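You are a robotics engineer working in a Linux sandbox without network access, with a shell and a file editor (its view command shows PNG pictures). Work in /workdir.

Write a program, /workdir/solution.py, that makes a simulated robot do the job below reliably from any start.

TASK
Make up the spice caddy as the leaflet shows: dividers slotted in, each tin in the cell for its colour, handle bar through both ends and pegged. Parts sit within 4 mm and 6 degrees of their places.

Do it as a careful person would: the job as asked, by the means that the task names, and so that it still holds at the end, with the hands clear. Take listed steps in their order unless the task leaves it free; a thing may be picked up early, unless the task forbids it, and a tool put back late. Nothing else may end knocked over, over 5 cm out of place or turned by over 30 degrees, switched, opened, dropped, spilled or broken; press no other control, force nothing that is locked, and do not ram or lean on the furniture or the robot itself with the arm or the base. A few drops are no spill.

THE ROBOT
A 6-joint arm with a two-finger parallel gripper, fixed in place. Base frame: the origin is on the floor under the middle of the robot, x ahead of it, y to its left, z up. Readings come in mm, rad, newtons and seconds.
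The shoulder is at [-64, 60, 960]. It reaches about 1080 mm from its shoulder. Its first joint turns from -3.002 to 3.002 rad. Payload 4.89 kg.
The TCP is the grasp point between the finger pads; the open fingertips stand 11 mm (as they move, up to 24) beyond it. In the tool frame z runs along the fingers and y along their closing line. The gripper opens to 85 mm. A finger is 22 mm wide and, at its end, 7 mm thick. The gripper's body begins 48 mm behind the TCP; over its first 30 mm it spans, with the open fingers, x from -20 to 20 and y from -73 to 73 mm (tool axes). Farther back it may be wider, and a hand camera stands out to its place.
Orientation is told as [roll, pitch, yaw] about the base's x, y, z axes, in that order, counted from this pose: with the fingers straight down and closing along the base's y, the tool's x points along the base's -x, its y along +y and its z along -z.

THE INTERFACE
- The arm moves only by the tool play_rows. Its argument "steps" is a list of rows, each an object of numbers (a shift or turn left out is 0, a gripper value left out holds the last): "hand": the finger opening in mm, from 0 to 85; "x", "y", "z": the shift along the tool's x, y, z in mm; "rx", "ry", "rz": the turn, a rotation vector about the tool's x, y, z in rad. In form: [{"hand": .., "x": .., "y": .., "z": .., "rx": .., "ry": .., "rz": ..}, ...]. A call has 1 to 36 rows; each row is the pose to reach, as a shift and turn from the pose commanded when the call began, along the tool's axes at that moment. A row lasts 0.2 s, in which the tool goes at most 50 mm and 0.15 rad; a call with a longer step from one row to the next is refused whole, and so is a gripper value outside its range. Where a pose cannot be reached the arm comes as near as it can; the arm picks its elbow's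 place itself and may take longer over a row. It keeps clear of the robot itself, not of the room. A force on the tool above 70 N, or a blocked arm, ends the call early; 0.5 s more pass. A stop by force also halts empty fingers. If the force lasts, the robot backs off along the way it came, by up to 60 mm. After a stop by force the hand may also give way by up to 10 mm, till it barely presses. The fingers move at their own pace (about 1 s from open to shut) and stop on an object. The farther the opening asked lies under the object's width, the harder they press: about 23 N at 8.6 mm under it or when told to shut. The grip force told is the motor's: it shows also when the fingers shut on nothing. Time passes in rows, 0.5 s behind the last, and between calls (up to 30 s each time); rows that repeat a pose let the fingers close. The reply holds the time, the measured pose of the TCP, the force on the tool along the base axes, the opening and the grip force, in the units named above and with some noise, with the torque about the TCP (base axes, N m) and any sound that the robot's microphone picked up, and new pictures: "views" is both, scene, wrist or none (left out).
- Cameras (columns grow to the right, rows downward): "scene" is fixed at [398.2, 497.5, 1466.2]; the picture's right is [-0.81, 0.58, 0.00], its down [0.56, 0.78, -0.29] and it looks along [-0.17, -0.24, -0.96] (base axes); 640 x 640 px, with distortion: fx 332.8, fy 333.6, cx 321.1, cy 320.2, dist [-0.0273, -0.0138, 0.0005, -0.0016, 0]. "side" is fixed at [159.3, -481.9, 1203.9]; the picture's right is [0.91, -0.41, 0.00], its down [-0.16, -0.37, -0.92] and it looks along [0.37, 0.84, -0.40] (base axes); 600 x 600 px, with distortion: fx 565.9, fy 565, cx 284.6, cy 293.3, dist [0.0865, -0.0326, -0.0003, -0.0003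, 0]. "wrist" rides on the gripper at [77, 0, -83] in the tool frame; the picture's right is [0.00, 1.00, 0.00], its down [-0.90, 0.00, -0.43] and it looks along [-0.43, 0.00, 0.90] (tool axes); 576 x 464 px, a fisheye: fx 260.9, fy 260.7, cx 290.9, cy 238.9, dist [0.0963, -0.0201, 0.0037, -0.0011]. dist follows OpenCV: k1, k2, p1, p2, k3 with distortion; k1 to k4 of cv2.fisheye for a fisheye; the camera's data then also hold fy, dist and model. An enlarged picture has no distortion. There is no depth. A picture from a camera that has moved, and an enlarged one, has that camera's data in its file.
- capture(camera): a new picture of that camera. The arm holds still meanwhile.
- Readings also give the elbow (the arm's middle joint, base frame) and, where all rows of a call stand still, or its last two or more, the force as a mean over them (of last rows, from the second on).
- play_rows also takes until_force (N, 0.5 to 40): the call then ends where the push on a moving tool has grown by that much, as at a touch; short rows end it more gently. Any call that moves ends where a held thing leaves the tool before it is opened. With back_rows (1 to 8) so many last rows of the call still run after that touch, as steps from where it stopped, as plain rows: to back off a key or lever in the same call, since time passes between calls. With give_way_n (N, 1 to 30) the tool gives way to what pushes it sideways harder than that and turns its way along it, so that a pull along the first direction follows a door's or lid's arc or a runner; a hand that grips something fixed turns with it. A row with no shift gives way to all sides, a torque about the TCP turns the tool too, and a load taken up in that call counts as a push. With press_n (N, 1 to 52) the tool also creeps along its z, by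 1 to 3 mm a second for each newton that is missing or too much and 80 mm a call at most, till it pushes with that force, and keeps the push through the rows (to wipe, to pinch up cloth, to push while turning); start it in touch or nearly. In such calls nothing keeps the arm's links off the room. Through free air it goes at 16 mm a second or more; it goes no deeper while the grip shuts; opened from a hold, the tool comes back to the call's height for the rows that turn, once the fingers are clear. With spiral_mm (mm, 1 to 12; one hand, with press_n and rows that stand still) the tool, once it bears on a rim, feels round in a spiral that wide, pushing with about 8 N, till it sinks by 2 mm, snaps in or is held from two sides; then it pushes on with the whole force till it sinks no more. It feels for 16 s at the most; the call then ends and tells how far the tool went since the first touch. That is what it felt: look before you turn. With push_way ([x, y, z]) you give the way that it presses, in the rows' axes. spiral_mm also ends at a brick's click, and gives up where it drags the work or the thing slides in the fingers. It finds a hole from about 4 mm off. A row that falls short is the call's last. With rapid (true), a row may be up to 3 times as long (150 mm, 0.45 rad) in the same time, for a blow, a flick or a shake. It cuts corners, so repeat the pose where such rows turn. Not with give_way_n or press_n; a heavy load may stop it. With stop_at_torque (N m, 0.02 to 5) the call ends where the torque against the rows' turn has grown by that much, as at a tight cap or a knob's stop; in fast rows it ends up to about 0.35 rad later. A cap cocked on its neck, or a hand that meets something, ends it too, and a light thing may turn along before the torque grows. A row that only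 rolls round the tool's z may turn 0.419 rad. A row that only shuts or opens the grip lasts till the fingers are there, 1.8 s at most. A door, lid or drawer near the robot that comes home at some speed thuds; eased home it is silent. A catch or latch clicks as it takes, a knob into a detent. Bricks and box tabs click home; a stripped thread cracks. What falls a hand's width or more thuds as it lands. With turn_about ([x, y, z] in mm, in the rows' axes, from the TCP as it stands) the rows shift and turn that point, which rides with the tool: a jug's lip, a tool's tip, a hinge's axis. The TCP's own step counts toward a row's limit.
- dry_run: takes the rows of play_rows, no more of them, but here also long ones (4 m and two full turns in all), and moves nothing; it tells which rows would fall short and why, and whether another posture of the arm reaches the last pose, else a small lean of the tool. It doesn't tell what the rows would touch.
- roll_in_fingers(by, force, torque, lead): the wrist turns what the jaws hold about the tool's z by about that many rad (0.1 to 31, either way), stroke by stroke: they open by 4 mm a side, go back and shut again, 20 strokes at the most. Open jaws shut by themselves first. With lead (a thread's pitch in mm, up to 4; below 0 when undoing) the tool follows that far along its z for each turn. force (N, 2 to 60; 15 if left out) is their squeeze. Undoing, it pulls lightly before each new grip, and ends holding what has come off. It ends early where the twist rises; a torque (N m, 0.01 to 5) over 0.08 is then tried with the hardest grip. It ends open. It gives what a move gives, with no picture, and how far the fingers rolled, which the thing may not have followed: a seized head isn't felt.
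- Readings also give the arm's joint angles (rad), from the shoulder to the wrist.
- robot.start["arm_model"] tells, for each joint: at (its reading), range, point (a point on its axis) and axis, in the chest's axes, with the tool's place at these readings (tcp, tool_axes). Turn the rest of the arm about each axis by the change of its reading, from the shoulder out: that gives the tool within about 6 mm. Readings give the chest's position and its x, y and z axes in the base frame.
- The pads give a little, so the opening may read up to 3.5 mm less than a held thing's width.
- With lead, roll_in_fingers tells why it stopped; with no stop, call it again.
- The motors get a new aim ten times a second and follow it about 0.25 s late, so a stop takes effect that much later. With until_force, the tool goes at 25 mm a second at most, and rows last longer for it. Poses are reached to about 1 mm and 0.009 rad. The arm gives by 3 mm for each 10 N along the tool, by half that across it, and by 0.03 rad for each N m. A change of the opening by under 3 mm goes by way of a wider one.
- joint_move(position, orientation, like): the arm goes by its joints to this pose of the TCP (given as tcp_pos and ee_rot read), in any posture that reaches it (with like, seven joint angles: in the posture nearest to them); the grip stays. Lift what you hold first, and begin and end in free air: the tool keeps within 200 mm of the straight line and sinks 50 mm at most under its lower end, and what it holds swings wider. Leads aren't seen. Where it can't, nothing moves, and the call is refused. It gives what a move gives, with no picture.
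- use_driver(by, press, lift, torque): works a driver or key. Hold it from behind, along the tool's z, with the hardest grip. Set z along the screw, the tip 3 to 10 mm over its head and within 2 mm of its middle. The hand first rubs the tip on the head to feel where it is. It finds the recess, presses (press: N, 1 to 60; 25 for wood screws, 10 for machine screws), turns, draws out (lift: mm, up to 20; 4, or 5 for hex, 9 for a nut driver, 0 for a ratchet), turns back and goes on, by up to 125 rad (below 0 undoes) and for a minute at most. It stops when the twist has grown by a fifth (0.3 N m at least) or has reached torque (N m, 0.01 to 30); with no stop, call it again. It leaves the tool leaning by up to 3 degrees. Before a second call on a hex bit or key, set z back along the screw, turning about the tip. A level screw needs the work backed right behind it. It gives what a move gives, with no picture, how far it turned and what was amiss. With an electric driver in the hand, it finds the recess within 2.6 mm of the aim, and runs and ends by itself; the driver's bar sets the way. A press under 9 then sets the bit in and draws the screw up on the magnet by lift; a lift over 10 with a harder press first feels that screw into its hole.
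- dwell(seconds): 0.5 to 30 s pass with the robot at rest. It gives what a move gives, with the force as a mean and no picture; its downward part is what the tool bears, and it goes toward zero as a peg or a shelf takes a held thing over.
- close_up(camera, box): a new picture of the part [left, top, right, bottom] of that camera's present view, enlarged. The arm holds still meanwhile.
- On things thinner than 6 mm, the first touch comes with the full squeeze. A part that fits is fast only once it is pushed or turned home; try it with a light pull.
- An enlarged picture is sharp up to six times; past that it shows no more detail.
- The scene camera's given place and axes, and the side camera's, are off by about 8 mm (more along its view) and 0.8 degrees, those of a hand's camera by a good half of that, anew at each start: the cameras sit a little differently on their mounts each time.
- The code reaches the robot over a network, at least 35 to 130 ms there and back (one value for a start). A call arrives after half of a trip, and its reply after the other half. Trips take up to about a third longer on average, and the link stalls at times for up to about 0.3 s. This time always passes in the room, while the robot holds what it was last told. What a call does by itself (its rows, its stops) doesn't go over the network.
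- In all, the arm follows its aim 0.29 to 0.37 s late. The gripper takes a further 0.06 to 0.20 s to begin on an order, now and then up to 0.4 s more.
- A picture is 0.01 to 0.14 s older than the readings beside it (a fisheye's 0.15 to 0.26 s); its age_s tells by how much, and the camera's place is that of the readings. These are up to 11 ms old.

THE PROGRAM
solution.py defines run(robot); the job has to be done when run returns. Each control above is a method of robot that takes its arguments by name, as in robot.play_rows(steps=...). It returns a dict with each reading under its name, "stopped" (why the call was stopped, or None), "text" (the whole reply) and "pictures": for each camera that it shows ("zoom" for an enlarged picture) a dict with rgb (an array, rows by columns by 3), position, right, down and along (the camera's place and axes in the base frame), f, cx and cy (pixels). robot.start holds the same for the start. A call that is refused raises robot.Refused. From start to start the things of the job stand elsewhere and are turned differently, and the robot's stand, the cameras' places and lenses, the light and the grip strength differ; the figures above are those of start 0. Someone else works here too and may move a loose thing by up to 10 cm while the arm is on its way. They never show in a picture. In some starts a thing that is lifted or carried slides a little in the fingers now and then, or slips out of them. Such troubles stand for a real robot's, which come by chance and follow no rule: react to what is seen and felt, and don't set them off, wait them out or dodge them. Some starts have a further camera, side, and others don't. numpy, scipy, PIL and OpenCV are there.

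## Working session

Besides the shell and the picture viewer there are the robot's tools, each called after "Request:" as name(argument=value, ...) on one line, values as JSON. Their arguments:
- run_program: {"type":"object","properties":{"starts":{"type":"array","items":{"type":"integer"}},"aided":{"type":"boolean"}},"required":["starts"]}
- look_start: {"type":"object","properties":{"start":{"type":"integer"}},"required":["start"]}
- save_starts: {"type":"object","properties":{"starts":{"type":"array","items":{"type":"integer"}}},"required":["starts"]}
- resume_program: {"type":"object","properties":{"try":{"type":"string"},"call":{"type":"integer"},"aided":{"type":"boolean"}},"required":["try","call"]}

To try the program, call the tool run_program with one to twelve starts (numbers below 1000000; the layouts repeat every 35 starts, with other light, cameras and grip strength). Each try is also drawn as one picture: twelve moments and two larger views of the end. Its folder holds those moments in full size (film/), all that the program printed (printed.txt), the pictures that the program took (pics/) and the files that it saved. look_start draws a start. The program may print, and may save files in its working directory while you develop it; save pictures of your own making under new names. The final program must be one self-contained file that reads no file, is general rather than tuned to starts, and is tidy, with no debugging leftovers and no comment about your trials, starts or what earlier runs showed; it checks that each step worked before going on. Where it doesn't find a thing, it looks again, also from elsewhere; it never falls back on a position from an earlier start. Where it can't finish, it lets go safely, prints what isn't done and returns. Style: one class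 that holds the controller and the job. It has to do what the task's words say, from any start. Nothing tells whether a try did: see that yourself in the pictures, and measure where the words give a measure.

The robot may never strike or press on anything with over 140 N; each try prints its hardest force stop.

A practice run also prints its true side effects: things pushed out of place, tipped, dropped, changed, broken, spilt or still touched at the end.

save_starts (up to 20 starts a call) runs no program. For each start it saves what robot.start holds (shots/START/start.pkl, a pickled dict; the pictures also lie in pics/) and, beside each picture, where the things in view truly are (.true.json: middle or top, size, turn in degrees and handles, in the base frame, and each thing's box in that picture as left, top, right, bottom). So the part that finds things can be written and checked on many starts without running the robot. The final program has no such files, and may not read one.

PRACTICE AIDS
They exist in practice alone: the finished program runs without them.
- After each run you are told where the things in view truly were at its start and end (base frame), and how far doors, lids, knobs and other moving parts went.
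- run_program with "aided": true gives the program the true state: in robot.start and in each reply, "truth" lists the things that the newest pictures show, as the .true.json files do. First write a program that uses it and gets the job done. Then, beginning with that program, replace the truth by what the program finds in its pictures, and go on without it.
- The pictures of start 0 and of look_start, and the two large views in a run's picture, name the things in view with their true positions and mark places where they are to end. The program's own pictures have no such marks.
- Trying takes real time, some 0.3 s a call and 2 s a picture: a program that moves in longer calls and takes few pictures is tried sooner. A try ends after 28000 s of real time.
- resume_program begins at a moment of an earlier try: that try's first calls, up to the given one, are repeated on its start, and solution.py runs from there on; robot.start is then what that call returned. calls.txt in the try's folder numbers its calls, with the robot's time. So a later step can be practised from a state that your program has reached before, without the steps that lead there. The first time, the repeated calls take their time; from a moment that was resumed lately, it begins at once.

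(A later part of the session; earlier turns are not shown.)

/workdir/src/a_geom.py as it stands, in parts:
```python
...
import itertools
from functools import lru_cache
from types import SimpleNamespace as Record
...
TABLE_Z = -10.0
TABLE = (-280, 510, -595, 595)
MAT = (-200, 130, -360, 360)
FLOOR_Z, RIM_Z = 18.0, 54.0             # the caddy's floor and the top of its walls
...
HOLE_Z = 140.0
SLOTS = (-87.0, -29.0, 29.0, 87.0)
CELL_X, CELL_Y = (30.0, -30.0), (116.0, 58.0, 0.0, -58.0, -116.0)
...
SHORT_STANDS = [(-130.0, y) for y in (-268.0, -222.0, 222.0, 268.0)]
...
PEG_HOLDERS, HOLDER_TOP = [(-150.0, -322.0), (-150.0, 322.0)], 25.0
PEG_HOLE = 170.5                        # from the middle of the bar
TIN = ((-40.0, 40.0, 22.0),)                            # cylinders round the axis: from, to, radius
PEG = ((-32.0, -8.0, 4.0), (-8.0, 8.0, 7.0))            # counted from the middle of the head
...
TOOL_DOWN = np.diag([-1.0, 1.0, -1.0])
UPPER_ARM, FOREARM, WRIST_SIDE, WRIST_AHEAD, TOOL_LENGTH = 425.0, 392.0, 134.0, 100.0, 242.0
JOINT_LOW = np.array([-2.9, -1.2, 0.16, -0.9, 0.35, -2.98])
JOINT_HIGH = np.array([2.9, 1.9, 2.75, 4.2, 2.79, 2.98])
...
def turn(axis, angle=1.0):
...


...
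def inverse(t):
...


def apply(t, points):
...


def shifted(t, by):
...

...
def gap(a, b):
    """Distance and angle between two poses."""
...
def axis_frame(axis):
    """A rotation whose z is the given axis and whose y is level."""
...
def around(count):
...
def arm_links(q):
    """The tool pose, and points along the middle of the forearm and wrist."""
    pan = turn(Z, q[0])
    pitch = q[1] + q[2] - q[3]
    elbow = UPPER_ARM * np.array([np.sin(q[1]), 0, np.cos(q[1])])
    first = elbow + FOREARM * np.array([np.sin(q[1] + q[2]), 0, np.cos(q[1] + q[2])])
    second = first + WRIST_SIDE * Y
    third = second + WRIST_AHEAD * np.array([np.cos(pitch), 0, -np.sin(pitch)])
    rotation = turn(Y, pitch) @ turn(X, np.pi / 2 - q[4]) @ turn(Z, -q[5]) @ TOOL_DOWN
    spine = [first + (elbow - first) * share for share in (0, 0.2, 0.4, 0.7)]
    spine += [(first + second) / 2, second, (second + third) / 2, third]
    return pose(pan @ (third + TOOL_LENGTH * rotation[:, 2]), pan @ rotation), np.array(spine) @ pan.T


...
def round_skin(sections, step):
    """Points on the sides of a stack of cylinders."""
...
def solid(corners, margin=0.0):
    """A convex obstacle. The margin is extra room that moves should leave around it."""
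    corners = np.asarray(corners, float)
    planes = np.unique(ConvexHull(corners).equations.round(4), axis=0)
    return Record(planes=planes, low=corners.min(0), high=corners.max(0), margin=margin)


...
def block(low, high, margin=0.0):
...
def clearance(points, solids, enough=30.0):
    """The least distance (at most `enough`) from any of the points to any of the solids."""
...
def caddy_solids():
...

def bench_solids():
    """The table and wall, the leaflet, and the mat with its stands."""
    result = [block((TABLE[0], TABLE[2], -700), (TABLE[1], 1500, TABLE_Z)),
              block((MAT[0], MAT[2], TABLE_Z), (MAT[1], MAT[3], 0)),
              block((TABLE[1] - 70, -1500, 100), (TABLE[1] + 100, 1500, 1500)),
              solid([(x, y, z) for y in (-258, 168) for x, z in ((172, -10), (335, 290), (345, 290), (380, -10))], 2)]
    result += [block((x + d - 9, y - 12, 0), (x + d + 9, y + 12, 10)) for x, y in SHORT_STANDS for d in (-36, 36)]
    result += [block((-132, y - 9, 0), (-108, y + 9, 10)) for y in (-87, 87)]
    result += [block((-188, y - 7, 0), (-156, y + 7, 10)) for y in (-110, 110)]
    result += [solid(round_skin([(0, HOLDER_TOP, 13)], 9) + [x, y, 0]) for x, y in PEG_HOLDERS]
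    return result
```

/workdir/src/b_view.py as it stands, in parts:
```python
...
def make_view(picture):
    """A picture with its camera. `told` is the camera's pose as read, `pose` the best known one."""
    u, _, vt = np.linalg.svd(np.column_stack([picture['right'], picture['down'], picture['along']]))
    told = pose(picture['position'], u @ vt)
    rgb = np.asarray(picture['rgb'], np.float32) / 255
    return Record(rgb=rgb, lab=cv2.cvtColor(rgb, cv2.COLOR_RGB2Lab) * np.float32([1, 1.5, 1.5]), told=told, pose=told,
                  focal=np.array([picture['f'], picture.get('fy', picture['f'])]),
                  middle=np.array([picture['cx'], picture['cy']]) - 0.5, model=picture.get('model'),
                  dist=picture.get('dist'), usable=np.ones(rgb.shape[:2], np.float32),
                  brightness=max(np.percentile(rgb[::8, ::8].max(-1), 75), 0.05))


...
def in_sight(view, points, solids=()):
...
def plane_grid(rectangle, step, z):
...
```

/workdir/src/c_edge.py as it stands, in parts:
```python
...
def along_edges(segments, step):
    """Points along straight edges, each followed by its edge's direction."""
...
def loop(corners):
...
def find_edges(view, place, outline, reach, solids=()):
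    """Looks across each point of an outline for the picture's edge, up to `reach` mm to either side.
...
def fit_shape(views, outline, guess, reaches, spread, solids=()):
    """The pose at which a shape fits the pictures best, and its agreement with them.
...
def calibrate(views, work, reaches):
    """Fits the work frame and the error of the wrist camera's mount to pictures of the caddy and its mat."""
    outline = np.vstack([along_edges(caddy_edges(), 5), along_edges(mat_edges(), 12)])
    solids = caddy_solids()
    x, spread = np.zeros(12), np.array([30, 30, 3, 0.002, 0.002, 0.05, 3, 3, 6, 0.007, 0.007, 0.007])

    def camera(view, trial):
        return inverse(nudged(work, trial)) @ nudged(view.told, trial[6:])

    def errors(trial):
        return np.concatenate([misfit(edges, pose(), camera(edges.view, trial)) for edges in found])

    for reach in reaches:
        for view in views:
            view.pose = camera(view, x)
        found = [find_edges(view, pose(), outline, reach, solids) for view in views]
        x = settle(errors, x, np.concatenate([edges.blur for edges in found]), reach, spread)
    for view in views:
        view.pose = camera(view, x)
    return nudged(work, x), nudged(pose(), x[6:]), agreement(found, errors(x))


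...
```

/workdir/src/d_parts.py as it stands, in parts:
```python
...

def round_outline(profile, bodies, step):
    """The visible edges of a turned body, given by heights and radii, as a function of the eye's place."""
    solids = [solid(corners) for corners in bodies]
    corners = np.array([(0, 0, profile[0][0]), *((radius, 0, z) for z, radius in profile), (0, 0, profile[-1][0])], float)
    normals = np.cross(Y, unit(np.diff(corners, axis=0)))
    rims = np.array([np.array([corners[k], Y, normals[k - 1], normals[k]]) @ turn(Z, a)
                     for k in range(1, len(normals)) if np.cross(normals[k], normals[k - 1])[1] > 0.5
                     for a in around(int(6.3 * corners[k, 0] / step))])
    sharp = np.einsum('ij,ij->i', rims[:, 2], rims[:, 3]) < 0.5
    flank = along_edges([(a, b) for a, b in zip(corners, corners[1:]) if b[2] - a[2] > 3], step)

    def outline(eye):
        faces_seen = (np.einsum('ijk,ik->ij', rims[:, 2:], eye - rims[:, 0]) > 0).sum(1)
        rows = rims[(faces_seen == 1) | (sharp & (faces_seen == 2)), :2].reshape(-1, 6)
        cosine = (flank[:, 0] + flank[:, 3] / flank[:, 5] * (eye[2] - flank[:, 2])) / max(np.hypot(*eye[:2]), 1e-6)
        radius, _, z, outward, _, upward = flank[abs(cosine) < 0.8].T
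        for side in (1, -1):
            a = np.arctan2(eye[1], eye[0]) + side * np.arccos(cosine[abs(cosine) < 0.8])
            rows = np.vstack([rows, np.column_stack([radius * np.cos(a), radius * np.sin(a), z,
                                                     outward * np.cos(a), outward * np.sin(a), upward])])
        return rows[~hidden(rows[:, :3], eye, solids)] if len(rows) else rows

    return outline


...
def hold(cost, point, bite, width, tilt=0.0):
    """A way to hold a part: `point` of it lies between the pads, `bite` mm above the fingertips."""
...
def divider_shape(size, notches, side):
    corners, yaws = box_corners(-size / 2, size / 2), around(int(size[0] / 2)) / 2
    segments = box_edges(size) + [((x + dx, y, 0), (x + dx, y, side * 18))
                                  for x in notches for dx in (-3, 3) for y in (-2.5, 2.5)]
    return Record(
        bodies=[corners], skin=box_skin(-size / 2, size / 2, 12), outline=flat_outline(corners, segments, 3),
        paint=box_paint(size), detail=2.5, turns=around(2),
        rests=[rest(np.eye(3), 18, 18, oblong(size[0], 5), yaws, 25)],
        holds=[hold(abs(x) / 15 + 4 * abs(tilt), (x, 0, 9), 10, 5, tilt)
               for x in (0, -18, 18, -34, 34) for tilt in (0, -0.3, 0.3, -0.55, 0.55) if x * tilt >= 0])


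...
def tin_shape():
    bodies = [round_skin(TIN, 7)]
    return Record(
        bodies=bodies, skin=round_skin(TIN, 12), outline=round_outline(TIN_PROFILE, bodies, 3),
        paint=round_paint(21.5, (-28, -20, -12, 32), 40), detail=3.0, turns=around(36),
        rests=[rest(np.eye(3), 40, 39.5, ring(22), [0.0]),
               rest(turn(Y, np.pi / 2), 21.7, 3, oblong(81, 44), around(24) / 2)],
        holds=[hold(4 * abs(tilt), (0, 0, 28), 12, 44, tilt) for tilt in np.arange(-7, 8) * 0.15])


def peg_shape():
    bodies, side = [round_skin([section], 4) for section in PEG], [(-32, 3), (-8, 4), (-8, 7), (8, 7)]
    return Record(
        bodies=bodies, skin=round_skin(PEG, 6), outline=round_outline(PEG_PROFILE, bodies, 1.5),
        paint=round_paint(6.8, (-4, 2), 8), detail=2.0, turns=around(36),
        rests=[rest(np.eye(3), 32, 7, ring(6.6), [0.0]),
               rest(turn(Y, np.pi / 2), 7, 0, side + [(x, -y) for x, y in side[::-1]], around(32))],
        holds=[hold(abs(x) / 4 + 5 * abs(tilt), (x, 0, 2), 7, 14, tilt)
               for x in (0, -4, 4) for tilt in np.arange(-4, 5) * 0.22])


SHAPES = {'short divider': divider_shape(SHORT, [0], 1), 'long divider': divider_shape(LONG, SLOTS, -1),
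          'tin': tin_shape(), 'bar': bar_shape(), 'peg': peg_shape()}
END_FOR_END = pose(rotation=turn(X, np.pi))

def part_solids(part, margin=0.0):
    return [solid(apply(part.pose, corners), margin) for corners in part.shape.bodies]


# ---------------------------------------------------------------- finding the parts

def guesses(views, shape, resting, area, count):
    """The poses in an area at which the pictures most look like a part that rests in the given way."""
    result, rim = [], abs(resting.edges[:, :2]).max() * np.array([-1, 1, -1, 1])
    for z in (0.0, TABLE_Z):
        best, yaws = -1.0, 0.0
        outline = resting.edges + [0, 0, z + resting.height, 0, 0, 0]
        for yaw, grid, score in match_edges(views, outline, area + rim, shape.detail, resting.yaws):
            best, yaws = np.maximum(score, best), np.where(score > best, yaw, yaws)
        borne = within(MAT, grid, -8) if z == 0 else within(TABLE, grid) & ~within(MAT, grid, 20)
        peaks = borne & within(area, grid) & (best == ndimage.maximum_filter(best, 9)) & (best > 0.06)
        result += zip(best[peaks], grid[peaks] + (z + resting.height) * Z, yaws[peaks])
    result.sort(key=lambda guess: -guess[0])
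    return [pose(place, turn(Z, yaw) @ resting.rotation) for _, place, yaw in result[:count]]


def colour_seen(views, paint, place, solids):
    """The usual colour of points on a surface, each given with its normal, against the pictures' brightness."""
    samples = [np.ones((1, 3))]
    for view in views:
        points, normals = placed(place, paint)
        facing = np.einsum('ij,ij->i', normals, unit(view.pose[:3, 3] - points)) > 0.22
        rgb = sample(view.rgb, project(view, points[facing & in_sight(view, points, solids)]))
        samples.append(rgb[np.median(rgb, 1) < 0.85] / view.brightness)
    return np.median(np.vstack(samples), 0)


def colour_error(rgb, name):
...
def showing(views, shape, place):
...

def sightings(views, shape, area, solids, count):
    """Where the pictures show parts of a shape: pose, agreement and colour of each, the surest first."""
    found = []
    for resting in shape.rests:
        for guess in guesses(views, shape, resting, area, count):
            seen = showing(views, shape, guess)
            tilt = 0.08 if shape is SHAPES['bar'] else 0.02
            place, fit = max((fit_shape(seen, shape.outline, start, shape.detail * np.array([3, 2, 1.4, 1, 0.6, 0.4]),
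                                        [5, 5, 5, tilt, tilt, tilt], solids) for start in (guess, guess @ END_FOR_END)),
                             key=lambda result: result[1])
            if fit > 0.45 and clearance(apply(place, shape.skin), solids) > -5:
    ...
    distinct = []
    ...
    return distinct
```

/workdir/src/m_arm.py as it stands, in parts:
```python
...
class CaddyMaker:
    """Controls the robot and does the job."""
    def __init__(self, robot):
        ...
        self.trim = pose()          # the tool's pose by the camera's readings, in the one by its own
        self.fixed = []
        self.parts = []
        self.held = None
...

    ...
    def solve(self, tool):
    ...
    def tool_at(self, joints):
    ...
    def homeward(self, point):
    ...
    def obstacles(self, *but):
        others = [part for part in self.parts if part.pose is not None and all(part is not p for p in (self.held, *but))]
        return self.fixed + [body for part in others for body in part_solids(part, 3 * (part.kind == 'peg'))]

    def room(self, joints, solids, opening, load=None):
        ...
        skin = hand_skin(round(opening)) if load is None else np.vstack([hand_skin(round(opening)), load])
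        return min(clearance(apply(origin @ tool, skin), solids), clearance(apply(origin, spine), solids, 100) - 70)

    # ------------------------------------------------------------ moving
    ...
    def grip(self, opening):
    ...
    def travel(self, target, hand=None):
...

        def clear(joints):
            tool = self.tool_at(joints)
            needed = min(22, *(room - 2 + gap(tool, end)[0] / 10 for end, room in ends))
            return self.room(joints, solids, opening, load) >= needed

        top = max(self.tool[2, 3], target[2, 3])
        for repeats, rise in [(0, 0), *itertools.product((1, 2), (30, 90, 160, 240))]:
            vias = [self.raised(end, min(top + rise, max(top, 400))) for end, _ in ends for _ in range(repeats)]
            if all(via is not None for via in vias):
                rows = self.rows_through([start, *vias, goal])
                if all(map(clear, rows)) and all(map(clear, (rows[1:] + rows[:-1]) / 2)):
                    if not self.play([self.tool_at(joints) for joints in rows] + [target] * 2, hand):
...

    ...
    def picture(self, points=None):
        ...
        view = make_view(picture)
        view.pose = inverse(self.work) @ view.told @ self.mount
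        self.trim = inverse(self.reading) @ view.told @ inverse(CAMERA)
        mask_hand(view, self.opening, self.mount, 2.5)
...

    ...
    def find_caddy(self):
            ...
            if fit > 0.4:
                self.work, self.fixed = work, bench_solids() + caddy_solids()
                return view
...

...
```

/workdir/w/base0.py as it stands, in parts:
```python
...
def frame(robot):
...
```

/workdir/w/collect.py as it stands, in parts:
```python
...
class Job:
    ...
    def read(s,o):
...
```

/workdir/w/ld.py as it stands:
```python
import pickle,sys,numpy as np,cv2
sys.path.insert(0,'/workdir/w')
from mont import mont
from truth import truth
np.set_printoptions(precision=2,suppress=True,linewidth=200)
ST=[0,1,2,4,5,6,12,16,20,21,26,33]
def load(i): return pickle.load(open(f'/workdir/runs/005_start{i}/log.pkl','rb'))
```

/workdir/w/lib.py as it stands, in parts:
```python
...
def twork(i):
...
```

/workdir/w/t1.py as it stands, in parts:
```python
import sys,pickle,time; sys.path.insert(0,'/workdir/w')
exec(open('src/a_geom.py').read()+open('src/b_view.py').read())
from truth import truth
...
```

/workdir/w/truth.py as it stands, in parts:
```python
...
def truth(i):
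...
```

View /workdir/w/m1.jpg

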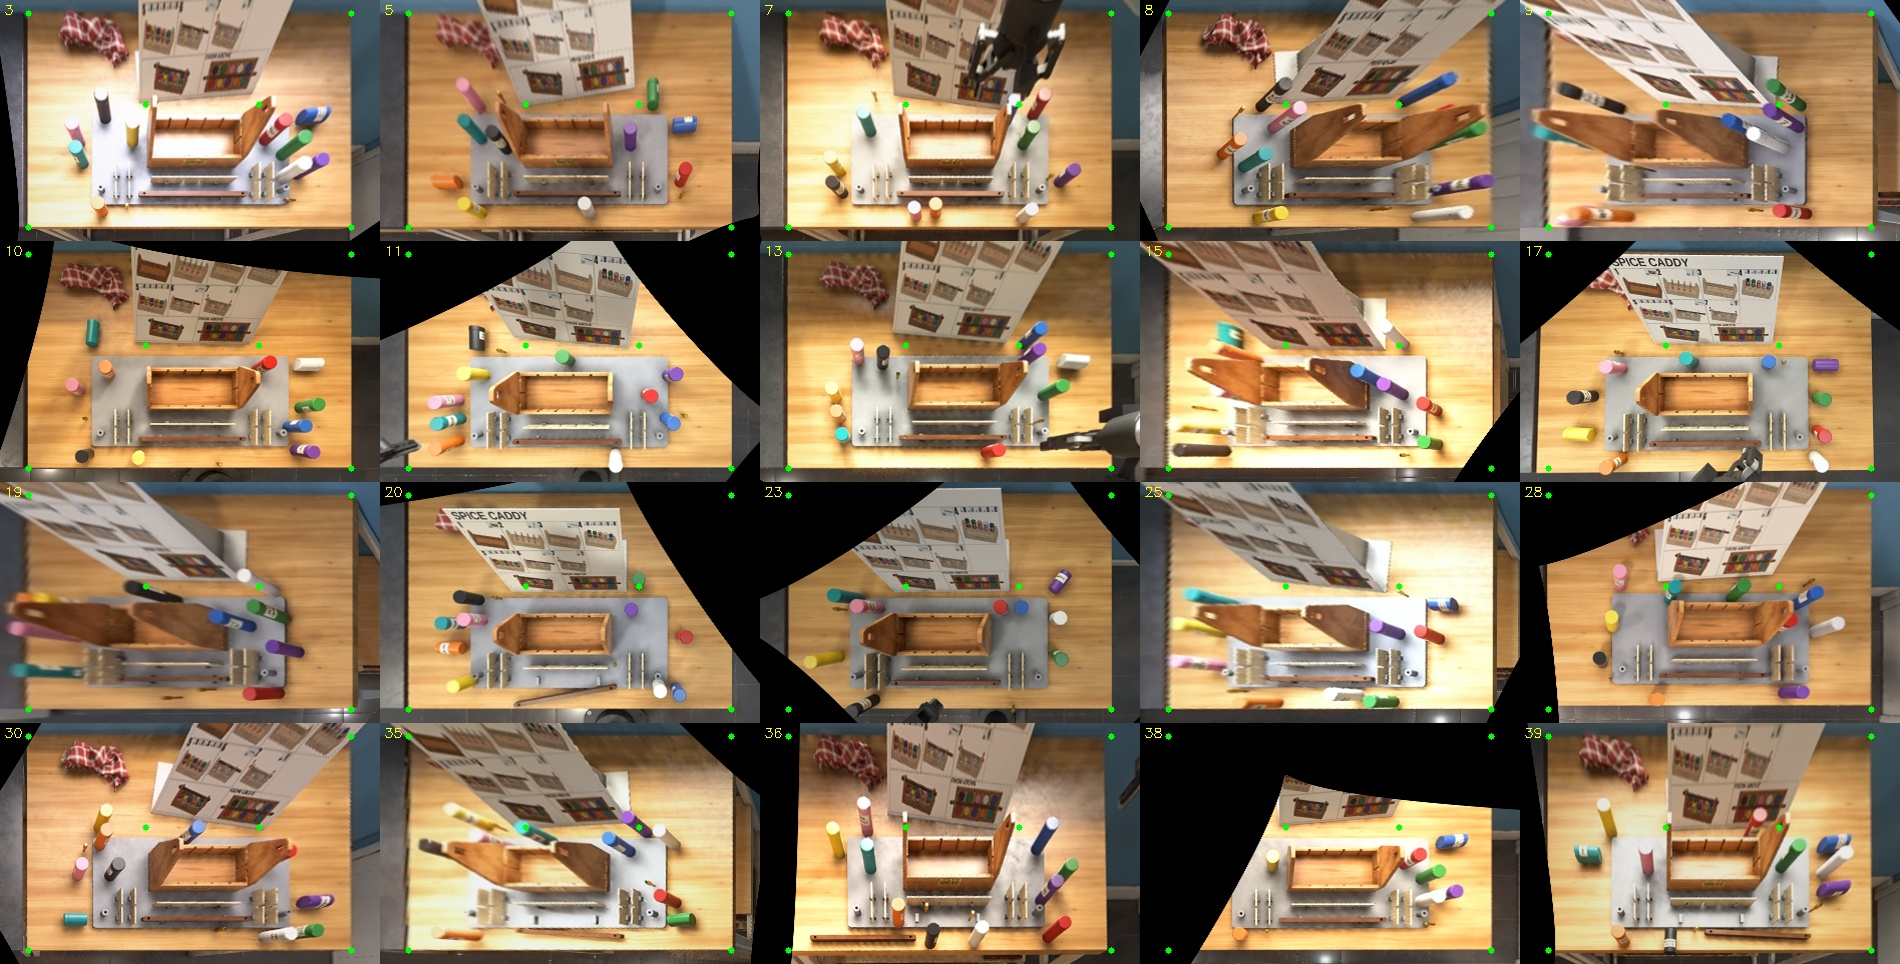

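```bash
cd /workdir && python3 - <<'E'
s=open('src/a_geom.py').read()
s=s.replace('''    return Record(planes=planes, low=corners.min(0), high=corners.max(0), margin=margin)
''','''    return Record(corners=corners, planes=planes, low=corners.min(0), high=corners.max(0), margin=margin)


def moved(solids, t):
    result = []
    for body in solids:
        corners = apply(t, body.corners)
        result.append(Record(corners=corners, planes=body.planes @ inverse(t), low=corners.min(0), high=corners.max(0),
                             margin=body.margin))
    return result
''')
a=s.index('def bench_solids')
s=s[:a]+'''def bench_solids():
    """The table and the wall behind it, and the mat with its stands."""
    result = [block((TABLE[0], TABLE[2], -700), (TABLE[1], 1500, TABLE_Z), -2),
              block((MAT[0], MAT[2], -100), (MAT[1], MAT[3], 0), -2),
              block((TABLE[1] - 70, -1500, 100), (TABLE[1] + 100, 1500, 1500))]
    result += [block((x + d - 9, y - 12, 0), (x + d + 9, y + 12, 10)) for x, y in SHORT_STANDS for d in (-36, 36)]
    result += [block((-132, y - 9, 0), (-108, y + 9, 10)) for y in (-87, 87)]
    result += [block((-188, y - 7, 0), (-156, y + 7, 10)) for y in (-110, 110)]
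    result += [solid(round_skin([(0, HOLDER_TOP, 13)], 9) + [x, y, 0]) for x, y in PEG_HOLDERS]
    return result


CADDY = caddy_solids()


'''
s=s.replace('''PEG_HOLE = ''','''LEAFLET = [(0, -210, -5), (0, 210, -5), (149, 210, 253), (149, -210, 253)]      # from the middle of its foot
PEG_HOLE = ''')
open('src/a_geom.py','w').write(s)

s=open('src/c_edge.py').read()
s=s.replace("    solids = caddy_solids()\n","").replace("find_edges(view, pose(), outline, reach, solids)","find_edges(view, pose(), outline, reach, CADDY)")
s+='''def find_leaflet(views):
    """The leaflet with the prop behind it, as a solid."""
    outline = along_edges(loop(LEAFLET), 8)
    views = [view for view in views if in_sight(view, outline[:, :3] + 190 * X).sum() > 10]
    fits = [fit_shape(views, lambda eye: outline, pose((x, y, 0), turn(Z, yaw)), (24, 16, 10, 6, 3, 2),
                      [40, 40, 1, 0, 0.02, 0.2], CADDY)
            for x in (170, 210) for y in (-50, -15, 20) for yaw in (-0.12, 0, 0.12)]
    place = max(fits, key=lambda result: result[1])[0]
    return moved([solid(LEAFLET + [(x, y, TABLE_Z) for x in (-3, 200) for y in (-210, 210)], 2)], place)


'''
open('src/c_edge.py','w').write(s)

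s=open('src/d_parts.py').read()
s=s.replace("    solids = [solid(corners) for corners in bodies]\n","").replace("def round_outline(profile, bodies, step)","def round_outline(profile, solids, step)")
s=s.replace("bodies=[corners]","bodies=[solid(corners)]").replace("bodies = [round_skin(TIN, 7)]","bodies = [solid(round_skin(TIN, 7))]").replace("[round_skin([section], 4) for section in PEG]","[solid(round_skin([section], 4), 3) for section in PEG]")
s=s.replace('''def part_solids(part, margin=0.0):
    return [solid(apply(part.pose, corners), margin) for corners in part.shape.bodies]''','''def part_solids(part):
    return moved(part.shape.bodies, part.pose)''')
s=s.replace("def guesses(views, shape, resting, area, count):","def guesses(views, shape, resting, area):").replace("result[:count]]","result[:120]]").replace("maximum_filter(best, 9)","maximum_filter(best, 5)")
a=s.index('def sightings')
s=s[:a]+'''def sightings(views, shape, colours, area, solids, count):
    """Where the pictures show parts of a shape in one of the colours, the surest first."""
    def likely(place, overlap, tolerance):
        if clearance(apply(place, shape.skin), solids) < -overlap:
            return False
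        rgb = colour_seen(showing(views, shape, place), shape.paint, place, solids)
        return min(colour_error(rgb, name) for name in colours) < tolerance

    found, reaches = [], shape.detail * np.array([3, 2, 1.4, 1, 0.6, 0.4])
    for resting in shape.rests:
        for guess in itertools.islice((g for g in guesses(views, shape, resting, area) if likely(g, 14, 0.4)), count):
            seen = showing(views, shape, guess)
            place, fit = max((fit_shape(seen, shape.outline, start, reaches, [5, 5, 5, 0.03, 0.03, 0.03], solids)
                              for start in (guess, guess @ END_FOR_END)), key=lambda result: result[1])
            if fit > 0.55 and likely(place, 5, 0.33):
                found.append(Record(pose=place, fit=fit, rgb=colour_seen(seen, shape.paint, place, solids), shape=shape))
    distinct = []
    for sighting in sorted(found, key=lambda sighting: -sighting.fit):
        if all(clearance(apply(sighting.pose, shape.skin * 0.7), part_solids(other)) > 0 for other in distinct):
            distinct.append(sighting)
    return distinct


'''
s=s.replace("samples.append(rgb[np.median(rgb, 1) < 0.85] / view.brightness)","samples.append(rgb[np.median(rgb, 1) < 0.85] / (view.brightness * view.cast))").replace("samples = [np.ones((1, 3))]","samples = [np.full((1, 3), 9.0)]")
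open('src/d_parts.py','w').write(s)
s=open('src/b_view.py').read().replace("75), 0.05))","75), 0.05), cast=np.ones(3))"); open('src/b_view.py','w').write(s)

s=open('src/m_arm.py').read()
s=s.replace('''        self.fixed = []
''','''        self.cast = np.ones(3)      # the colour that grey has in the wrist pictures
        self.bench = []
        self.caddy = None           # the caddy's pose
''')
s=s.replace('''        return self.fixed + [body for part in others for body in part_solids(part, 3 * (part.kind == 'peg'))]
''','''        caddy = [] if self.caddy is None else moved(CADDY, self.caddy)
        return self.bench + caddy + [body for part in others for body in part_solids(part)]
''')
s=s.replace("self.work, self.fixed = work, bench_solids() + caddy_solids()","self.work, self.bench, self.caddy = work, bench_solids(), pose()")
s=s.replace("view.pose = inverse(self.work) @ view.told @ self.mount\n","view.pose, view.cast = inverse(self.work) @ view.told @ self.mount, self.cast\n")
s=s.replace('''        def clear(joints):
            tool = self.tool_at(joints)
            needed = min(22, *(room - 2 + gap(tool, end)[0] / 10 for end, room in ends))
''','''        def clear(joints, caution):
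            tool = self.tool_at(joints)
            needed = min(22, *(room - 2 + caution * gap(tool, end)[0] for end, room in ends))
''')
s=s.replace('''        for repeats, rise in [(0, 0), *itertools.product((1, 2), (30, 90, 160, 240))]:
''','''        ways = [(0, 0), *itertools.product((1, 2), (30, 90, 160, 240))]
        for caution, (repeats, rise) in itertools.product((0.12, 0.03, 0.0), ways):
''')
s=s.replace("if all(map(clear, rows)) and all(map(clear, (rows[1:] + rows[:-1]) / 2)):","if all(clear(joints, caution) for joints in np.vstack([rows, (rows[1:] + rows[:-1]) / 2])):")
open('src/m_arm.py','w').write(s)
E
cat >> src/d_parts.py <<'E'
def kit():
    """The parts in the order of the leaflet's steps, each with its seat in the caddy's frame."""
    def part(kind, name, colour, place, yaw=0.0):
        return Record(kind=kind, name=name, colour=colour, shape=SHAPES[kind], seat=pose(place, turn(Z, yaw)),
                      pose=None, done=False)

    parts = [part('short divider', f'short divider {k + 1}', 'birch', (0, y, FLOOR_Z + 18)) for k, y in enumerate(SLOTS)]
    parts.append(part('long divider', 'long divider', 'birch', (0, 0, FLOOR_Z + 18), np.pi / 2))
    parts += [part('tin', f'{colour} tin', colour, (x, y, FLOOR_Z + 40))
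              for x, row in zip(CELL_X, ROWS) for y, colour in zip(CELL_Y, row)]
    parts.append(part('bar', 'handle bar', 'walnut', (0, 0, HOLE_Z), np.pi / 2))
    return parts + [part('peg', f'{side} peg', 'brass', (0, y, HOLE_Z + 16))
                    for side, y in (('right', -PEG_HOLE), ('left', PEG_HOLE))]


E
cat > src/p_plan.py <<'E'
    # ------------------------------------------------------------ choosing grasps

    def effort(self, stages, solids, limit):
        """How awkward a series of tool poses, each with its opening, is; infinite where it exceeds the limit."""
        total = 0.0
        for tool, opening in stages:
            joints = self.solve(tool)
            if joints is None or tool[2, 2] > -0.25:
                return np.inf
            posture = 10 * max(0, 0.5 - joints[2]) + 0.05 * joints[5] ** 2 + 2 * (1 + tool[2, 2])
            room = self.room(joints, solids, opening) if posture < limit else 0
            total = max(total, posture + max(0, 10 - room) ** 2 / 8)
            if room < 1.5 or total >= limit:
                return np.inf
        return total

    def best_pick(self, part, way, solids, limit):
        """The least awkward grasp that holds a part in a given way."""
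        best = Record(cost=limit, tool=None)
        for angle, (play, extra) in itertools.product(part.shape.turns, ((16, 0), (8, 2.5))):
            tool, opening = part.pose @ pose(rotation=turn(Z, angle)) @ way.tool, min(85, way.width + play)
            stages = [(tool, way.width), *((tool @ pose(-back * Z), opening) for back in (0, 25, HOVER)),
                      (shifted(tool, 40 * Z), way.width)]
            cost = extra + self.effort(stages, solids, best.cost - extra)
            if cost < best.cost:
                best = Record(cost=cost, tool=tool, opening=opening, width=way.width, angle=angle)
        return best

    def best_put(self, part, way, routes, solids, limit):
        """The least awkward of the routes, and of the part's turns on it, to put down a part held in a given way."""
        best = Record(cost=limit, route=None)
        for route, angle in itertools.product(routes, part.shape.turns):
            route = [place @ pose(rotation=turn(Z, angle)) for place in route]
            tools = [place @ way.tool for place in route[::-1]]
            stages = [(tools[0] @ pose(-back * Z), way.width + RELEASE) for back in (0, 25, HOVER)]
            cost = self.effort(stages + [(tool, way.width) for tool in tools[1:]], solids, best.cost)
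            if cost < best.cost:
                best = Record(cost=cost, route=route)
        return best

    def plan(self, part, routes, holds=None, limit=40.0):
        """The best grasp for taking a part along one of the routes, and that route; None if there is none."""
        solids, best = self.obstacles(part), None
        for way in sorted(holds or part.shape.holds, key=lambda way: way.cost):
            pick = self.best_pick(part, way, solids, limit - way.cost)
            if pick.tool is not None:
                put = self.best_put(part, way, routes, solids, limit - way.cost - pick.cost)
                if put.route is not None:
                    limit = way.cost + pick.cost + put.cost
                    best = Record(pick=pick, route=put.route, cost=limit)
        return best

    def free_spots(self, part):
        """A few open places on the mat where a part can be put down to take a new grip."""
        solids = [body for body in self.obstacles(part) if body.high[2] > 5]
        spots = []
        for spot in plane_grid(np.add(MAT, (40, -39, 40, -39)), 20, 0.0).reshape(-1, 3):
            joints = self.solve(pose(spot + 90 * Z, TOOL_DOWN))
            if joints is not None and 0.9 < joints[2] < 2.4 and clearance(spot[None] + 6 * Z, solids, 50) > 40:
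                spots.append((clearance(spot[None] + 80 * Z, solids, 90) - np.linalg.norm(spot) / 20, spot))
        chosen = []
        for _, spot in sorted(spots, key=lambda option: -option[0]):
            if all(np.linalg.norm(spot - other) > 90 for other in chosen):
                chosen.append(spot)
        return chosen[:4]

E
sed -i 's/^CAMERA_PLACE, CAMERA_PITCH = .*/&\nHOVER, RELEASE = 70.0, 7.0              # the hand'"'"'s distance for the last look; its added opening to let go/' src/a_geom.py
cat > w/t12.py <<'E'
from lib import *
import os
def setup(i):
    st=pickle.load(open(f'/workdir/shots/{i}/start.pkl','rb')); j=CaddyMaker(Record(start=st)); j.work=twork(i); j.caddy=pose()
    if not os.path.exists(f'lf{i}.tmp'):
        V=[make_view(st['pictures'][k]) for k in ('scene','side')]
        for v in V: calibrate([v],j.work,(20,14,10,7,5,3))
        pickle.dump(find_leaflet(V),open(f'lf{i}.tmp','wb'))
    j.bench=bench_solids()+pickle.load(open(f'lf{i}.tmp','rb')); j.parts=kit(); T=truth(i)[0]
    for p in j.parts:
        if 'divider' in p.kind: p.pose=p.seat
        elif p.kind!='peg':
            t=[t for t in T if t['name'].split()[0]==p.name.split()[0]][0]; R=turn(Z,np.radians(t['yaw']))
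            if p.kind=='tin' and t['tilt']>45: R=R@turn(X,np.pi/2)@turn(Z,np.pi/2)
            p.pose=inverse(j.work)@pose(t['centre'],R)
    return j
if __name__=='__main__':
 for i in range(int(sys.argv[1]),35,2):
    j=setup(i); out=[]; t=time.time()
    for p in j.parts:
        if p.kind!='tin': continue
        ly=p.pose[2,2]<.5; P=p.pose
        for f in [pose(),END_FOR_END][:1+ly]:
            p.pose=P@f; a=j.plan(p,[[shifted(p.seat,h*Z) for h in (92,45,0)]],limit=12); r=np.hypot(*(apply(j.work,p.pose[:3,3])-[60,0,0])[:2])
            if a is None or a.cost>6:
                b=j.plan(p,[[pose(s+h*Z) for h in (70,40)] for s in j.free_spots(p)])
                if b is None or b.cost>9: out.append(f"{p.colour}{'-LY'*int(ly)} r{r:.0f} {a and round(a.cost,1)}/{b and round(b.cost,1)};")
        p.pose=p.seat
    print(i,round(time.time()-t),*out,flush=True)
E
cd w; python3 t12.py 0 > o0 & python3 t12.py 1 > o1; wait; sort -n o0 o1
```

```text
Traceback (most recent call last):
  File "/workdir/w/t12.py", line 1, in <module>
    from lib import *
  File "/workdir/w/lib.py", line 3, in <module>
    for _f in sorted(glob.glob('/workdir/src/[a-y]_*.py')): exec(compile(open(_f).read(),_f,'exec'))
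                                                                 ~~~~~~~^^^^^^^^^^^^^^^^^^^^^^^^^^^
  File "/workdir/src/p_plan.py", line 3
    def effort(self, stages, solids, limit):
IndentationError: unexpected indent
Traceback (most recent call last):
  File "/workdir/w/t12.py", line 1, in <module>
    from lib import *
  File "/workdir/w/lib.py", line 3, in <module>
    for _f in sorted(glob.glob('/workdir/src/[a-y]_*.py')): exec(compile(open(_f).read(),_f,'exec'))
                                                                 ~~~~~~~^^^^^^^^^^^^^^^^^^^^^^^^^^^
  File "/workdir/src/p_plan.py", line 3
    def effort(self, stages, solids, limit):
IndentationError: unexpected indent
```

```bash
cd /workdir/w && python3 - <<'E'
s=open('lib.py').read().split('\n')
s[2]="import os\n_s=''.join(open(f).read() for f in sorted(glob.glob('/workdir/src/[a-z]_*.py'))); _f='/tmp/all%d.py'%os.getpid(); open(_f,'w').write(_s); exec(compile(_s,_f,'exec'))"
open('lib.py','w').write("import os; os.environ['OPENBLAS_NUM_THREADS']='1'\n"+'\n'.join(s))
E
python3 t12.py 0 > o0 & python3 t12.py 1 > o1; wait; sort -n o0 o1
```

```text
0 3 green-LY r329 11.1/11.1;
1 2 pink r1058 None/None; yellow r1058 None/None;
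2 2 blue-LY r782 None/None; blue-LY r782 None/12.9;
3 3 pink r1047 None/None;
4 4 yellow r1061 None/None; teal-LY r1040 None/None; teal-LY r1040 None/None;
5 4 green-LY r1058 None/None; blue-LY r1039 None/None; blue-LY r1039 None/None;
6 3 pink-LY r991 None/None; pink-LY r991 None/None; orange-LY r881 None/None;
7 2
8 2
9 3 black r1043 None/None; pink-LY r856 None/None;
10 3 teal-LY r982 None/None; teal-LY r982 None/None;
11 2 black-LY r898 None/None; black-LY r898 None/None;
12 4 yellow-LY r773 None/None; yellow-LY r773 None/None;
13 3 pink r1049 None/None;
14 3 pink-LY r1043 None/None; pink-LY r1043 None/None;
15 2 teal-LY r963 None/None; teal-LY r963 None/None;
16 3 yellow-LY r998 None/None; yellow-LY r998 None/None; orange-LY r998 None/None; orange-LY r998 None/None; teal-LY r895 None/None;
17 4 purple-LY r905 None/None; purple-LY r905 None/12.9;
18 3 yellow r1034 None/None; orange-LY r1016 None/None; orange-LY r1016 None/None; teal r1044 None/None;
19 2
20 3
21 3 green-LY r554 None/None;
22 4 pink-LY r958 None/None; pink-LY r958 None/None; purple-LY r709 None/None;
23 3 purple-LY r926 None/None;
24 2 teal-LY r901 None/None; teal-LY r901 None/None;
25 3
26 3 purple-LY r809 None/None;
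27 3
28 2
29 2
30 4 purple-LY r778 None/12.9;
31 4 purple-LY r759 None/None; orange-LY r910 None/None;
32 2
33 3 black r1043 10.1/10.0;
34 3 green-LY r637 None/13.0; orange-LY r975 None/None; orange-LY r975 None/None;
```

```bash
cd /workdir && python3 - <<'E'
s=open('src/a_geom.py').read()
old=s[s.index("    spine = [first + (elbow"):s.index("    return pose(pan @ (third")]
s=s.replace(old,'''    spine = np.vstack([np.linspace(elbow + 7 * Y, first + 7 * Y, 14), np.linspace(first - 18 * Y, second, 6),
                       np.linspace(1.2 * second - 0.2 * third, third, 5),
                       np.linspace(third - 20 * rotation[:, 2], third + 60 * rotation[:, 2], 4)])
''').replace("np.array(spine) @ pan.T","spine @ pan.T")
s=s.replace("JOINT_LOW = ","ARM_RADIUS = 44.0\nJOINT_LOW = ",1).replace("-1.2, 0.16, -0.9","-1.2, 0.12, -0.9")
open('src/a_geom.py','w').write(s)
s=open('src/m_arm.py').read()
s=s.replace("        return min(clearance(apply(origin @ tool, skin), solids), clearance(apply(origin, spine), solids, 100) - 70)",
"""        return min(clearance(apply(origin @ tool, skin), solids),
                   clearance(apply(origin, spine), solids, ARM_RADIUS + 30) - ARM_RADIUS)""")
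open('src/m_arm.py','w').write(s)
s=open('src/d_parts.py').read()
s=s.replace('''        holds=[hold(4 * abs(tilt), (0, 0, 28), 12, 44, tilt) for tilt in np.arange(-7, 8) * 0.15])
''','''        holds=[hold(4 * abs(tilt) + extra, (0, 0, z), bite, 44, tilt)
               for tilt in np.arange(-7, 8) * 0.15 for z, bite, extra in ((28, 12, 0), (31, 7, 3))],
        side_holds=[hold(3 * abs(tilt) + abs(z) / 20 + extra, (0, 0, z), bite, 44, side * np.pi / 2 + tilt)
                    for tilt in np.arange(-4, 5) * 0.23 for side in (1, -1) for z in (0, -25, 25)
                    for bite, extra in ((10, 0), (5, 3))]
        + [Record(cost=5 + 2 * shy, tool=pose(rotation=turn(X, side * np.pi / 2)) @ pose(-(1 + 12 * shy) * Z), width=80)
           for side in (1, -1) for shy in (0, 1)])
''')
open('src/d_parts.py','w').write(s)
E
cat >> src/p_plan.py <<'E'
    def plan_upright(self, part):
        """A plan that stands a tin in an open place."""
        return self.plan(part, [[pose(spot + z * Z) for z in (70, 40)] for spot in self.free_spots(part)])

    def plan_nearer(self, part):
        """A plan that lays a tin down where, and turned so that, it can be stood up."""
        for spot, swing in itertools.product(self.free_spots(part), (0.0, 0.6, -0.6, 1.2, -1.2)):
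            lying = pose(spot + 21.7 * Z, axis_frame(turn(Z, swing) @ self.homeward(spot)))
            if clearance(apply(lying, part.shape.skin), [body for body in self.obstacles(part) if body.high[2] > 5]) < 12:
                continue
            with supposing(part, lying):
                onward = self.plan_upright(part)
            if onward and onward.cost < 9:
                return self.plan(part, [[shifted(lying, 30 * Z), lying]], part.shape.side_holds)
        return None

E
python3 - <<'E'
s=open('/workdir/src/d_parts.py').read()
s=s.replace('''# ---------------------------------------------------------------- finding the parts''','''@contextmanager
def supposing(part, place):
    """Puts a part elsewhere (or, given None, nowhere) for the sake of a plan."""
    real, part.pose = part.pose, place
    try:
        yield
    finally:
        part.pose = real


# ---------------------------------------------------------------- finding the parts''')
open('/workdir/src/d_parts.py','w').write(s)
s=open('/workdir/src/a_geom.py').read().replace("from functools","from contextlib import contextmanager\nfrom functools"); open('/workdir/src/a_geom.py','w').write(s)
s=open('/workdir/w/t12.py').read()
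a=s.index("                b=j.plan(p,[[pose(s"); b=s.index("        p.pose=p.seat\n    print")
s=s[:a]+'''                def opts():
                    b=j.plan_upright(p)
                    if b and b.cost<10: return 'ok'
                    c=j.plan_nearer(p) if ly else None
                    return (b or c) and f"{b and round(b.cost)}/{c and (round(c.cost),c.pick.width)}"
                o=opts()
                if not o:
                    o='NONE'
                    for q in j.parts:
                        if q is not p and q.pose is not None and gap(q.pose,p.pose)[0]<200:
                            with supposing(q,None): x=opts()
                            if x: o=f'without {q.colour} {x}'; break
                if o!='ok': out.append(f"{p.colour}{'-LY'*int(ly)} r{r:.0f} {o};".replace('None','-'))
'''+s[b:]
open('/workdir/w/t12.py','w').write(s)
E
cd w; python3 t12.py 0 > o0 & python3 t12.py 1 > o1; wait; sort -n o0 o1 | grep ';'
```

```text
1 3 pink r1058 10/-; yellow r1058 NONE;
2 7 blue-LY r782 -/(6, 44);
4 8 yellow r1061 NONE; teal-LY r1040 NONE; teal-LY r1040 NONE;
5 14 green-LY r1058 NONE; blue-LY r1039 -/(10, 44); blue-LY r1039 -/(17, 44);
6 8 pink-LY r991 -/(4, 44); pink-LY r991 -/(5, 44); orange-LY r881 -/(0, 44);
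9 6 pink-LY r856 13/(0, 44);
10 5 teal-LY r982 -/(4, 44);
11 19 black-LY r898 without yellow -/(1, 44); black-LY r898 17/-;
12 11 yellow-LY r773 15/(5, 80); yellow-LY r773 -/(5, 80);
14 12 pink-LY r1043 NONE; pink-LY r1043 NONE;
15 5 teal-LY r963 -/(2, 44); teal-LY r963 16/(2, 44);
16 12 yellow-LY r998 11/(4, 44); yellow-LY r998 -/(6, 44); orange-LY r998 -/(5, 44); orange-LY r998 -/(5, 44); teal-LY r895 -/(0, 44);
17 6 purple-LY r905 -/(1, 44);
18 7 orange-LY r1016 -/(6, 44); orange-LY r1016 10/(5, 44);
21 6 green-LY r554 -/(0, 44);
22 10 pink-LY r958 -/(3, 44); pink-LY r958 17/(3, 44); purple-LY r709 -/(0, 44);
23 4 purple-LY r926 -/(1, 44);
24 7 teal-LY r901 -/(1, 44); teal-LY r901 10/(1, 44);
26 6 purple-LY r809 -/(0, 44);
31 7 purple-LY r759 -/(1, 44); orange-LY r910 -/(1, 44);
34 10 green-LY r637 10/(0, 44); orange-LY r975 -/(3, 44);
```

```bash
cd /workdir/w && cat > t13.py <<'E'
from t12 import *
for i,c in ((1,'yellow'),(4,'yellow'),(4,'teal'),(5,'green'),(14,'pink')):
    j=setup(i); p=[p for p in j.parts if p.colour==c][0]
    for q in j.parts:
        if q.kind=='tin' and q is not p: q.pose=q.seat
    ly=p.pose[2,2]<.5; P=p.pose
    for f in [pose(),END_FOR_END][:1+ly]:
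      p.pose=P@f; out=[]
      for sh in ((0,0),(25,0),(45,0),(30,30),(0,45),(0,-45),None):
        S=j.bench+(moved(CADDY,pose([*sh,0])) if sh else []); best=(-99,)
        for w in p.shape.holds+(p.shape.side_holds if ly else []):
            for a in around(72):
                t=p.pose@pose(rotation=turn(Z,a))@w.tool; q=j.solve(t)
                if q is not None and t[2,2]<-.2: best=max(best,(round(j.room(q,S,min(85,w.width+8))),w.width,round(np.degrees(np.arccos(-t[2,2])))))
        out.append(best)
      print(i,c,p.pose[:3,3].round(),p.pose[:2,2].round(1),*out)
E
python3 t13.py
```

```text
1 yellow [ 77. 388.  30.] [0. 0.] (-6, 44, 43) (16, 44, 43) (30, 44, 52) (20, 44, 43) (11, 44, 43) (27, 44, 60) (30, 44, 60)
4 yellow [155. 361.  30.] [0. 0.] (-18, 44, 60) (-19, 44, 43) (-10, 44, 43) (-4, 44, 60) (5, 44, 60) (-7, 44, 43) (30, 44, 60)
4 teal [ 53. 436.  11.] [-0. -1.] (-1, 44, 37) (2, 44, 28) (4, 44, 28) (4, 44, 28) (-3, 44, 28) (4, 44, 28) (13, 44, 40)
4 teal [ 53. 436.  11.] [0. 1.] (-1, 44, 37) (2, 44, 28) (4, 44, 28) (4, 44, 28) (-3, 44, 28) (4, 44, 28) (13, 44, 40)
5 green [ 189. -304.   11.] [ 1.  -0.1] (13, 44, 40) (13, 44, 40) (13, 44, 40) (13, 44, 40) (13, 44, 40) (6, 44, 53) (13, 44, 40)
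5 green [ 189. -304.   11.] [-1.   0.1] (13, 44, 40) (13, 44, 40) (13, 44, 40) (13, 44, 40) (13, 44, 40) (8, 44, 56) (13, 44, 40)
14 pink [ 82. 436.  11.] [0.1 1. ] (5, 44, 27) (-1, 44, 37) (-1, 44, 37) (-4, 44, 27) (-6, 44, 27) (5, 44, 27) (13, 44, 40)
14 pink [ 82. 436.  11.] [-0.1 -1. ] (5, 44, 27) (-1, 44, 37) (-1, 44, 37) (-4, 44, 27) (-6, 44, 27) (10, 44, 30) (13, 44, 40)
```

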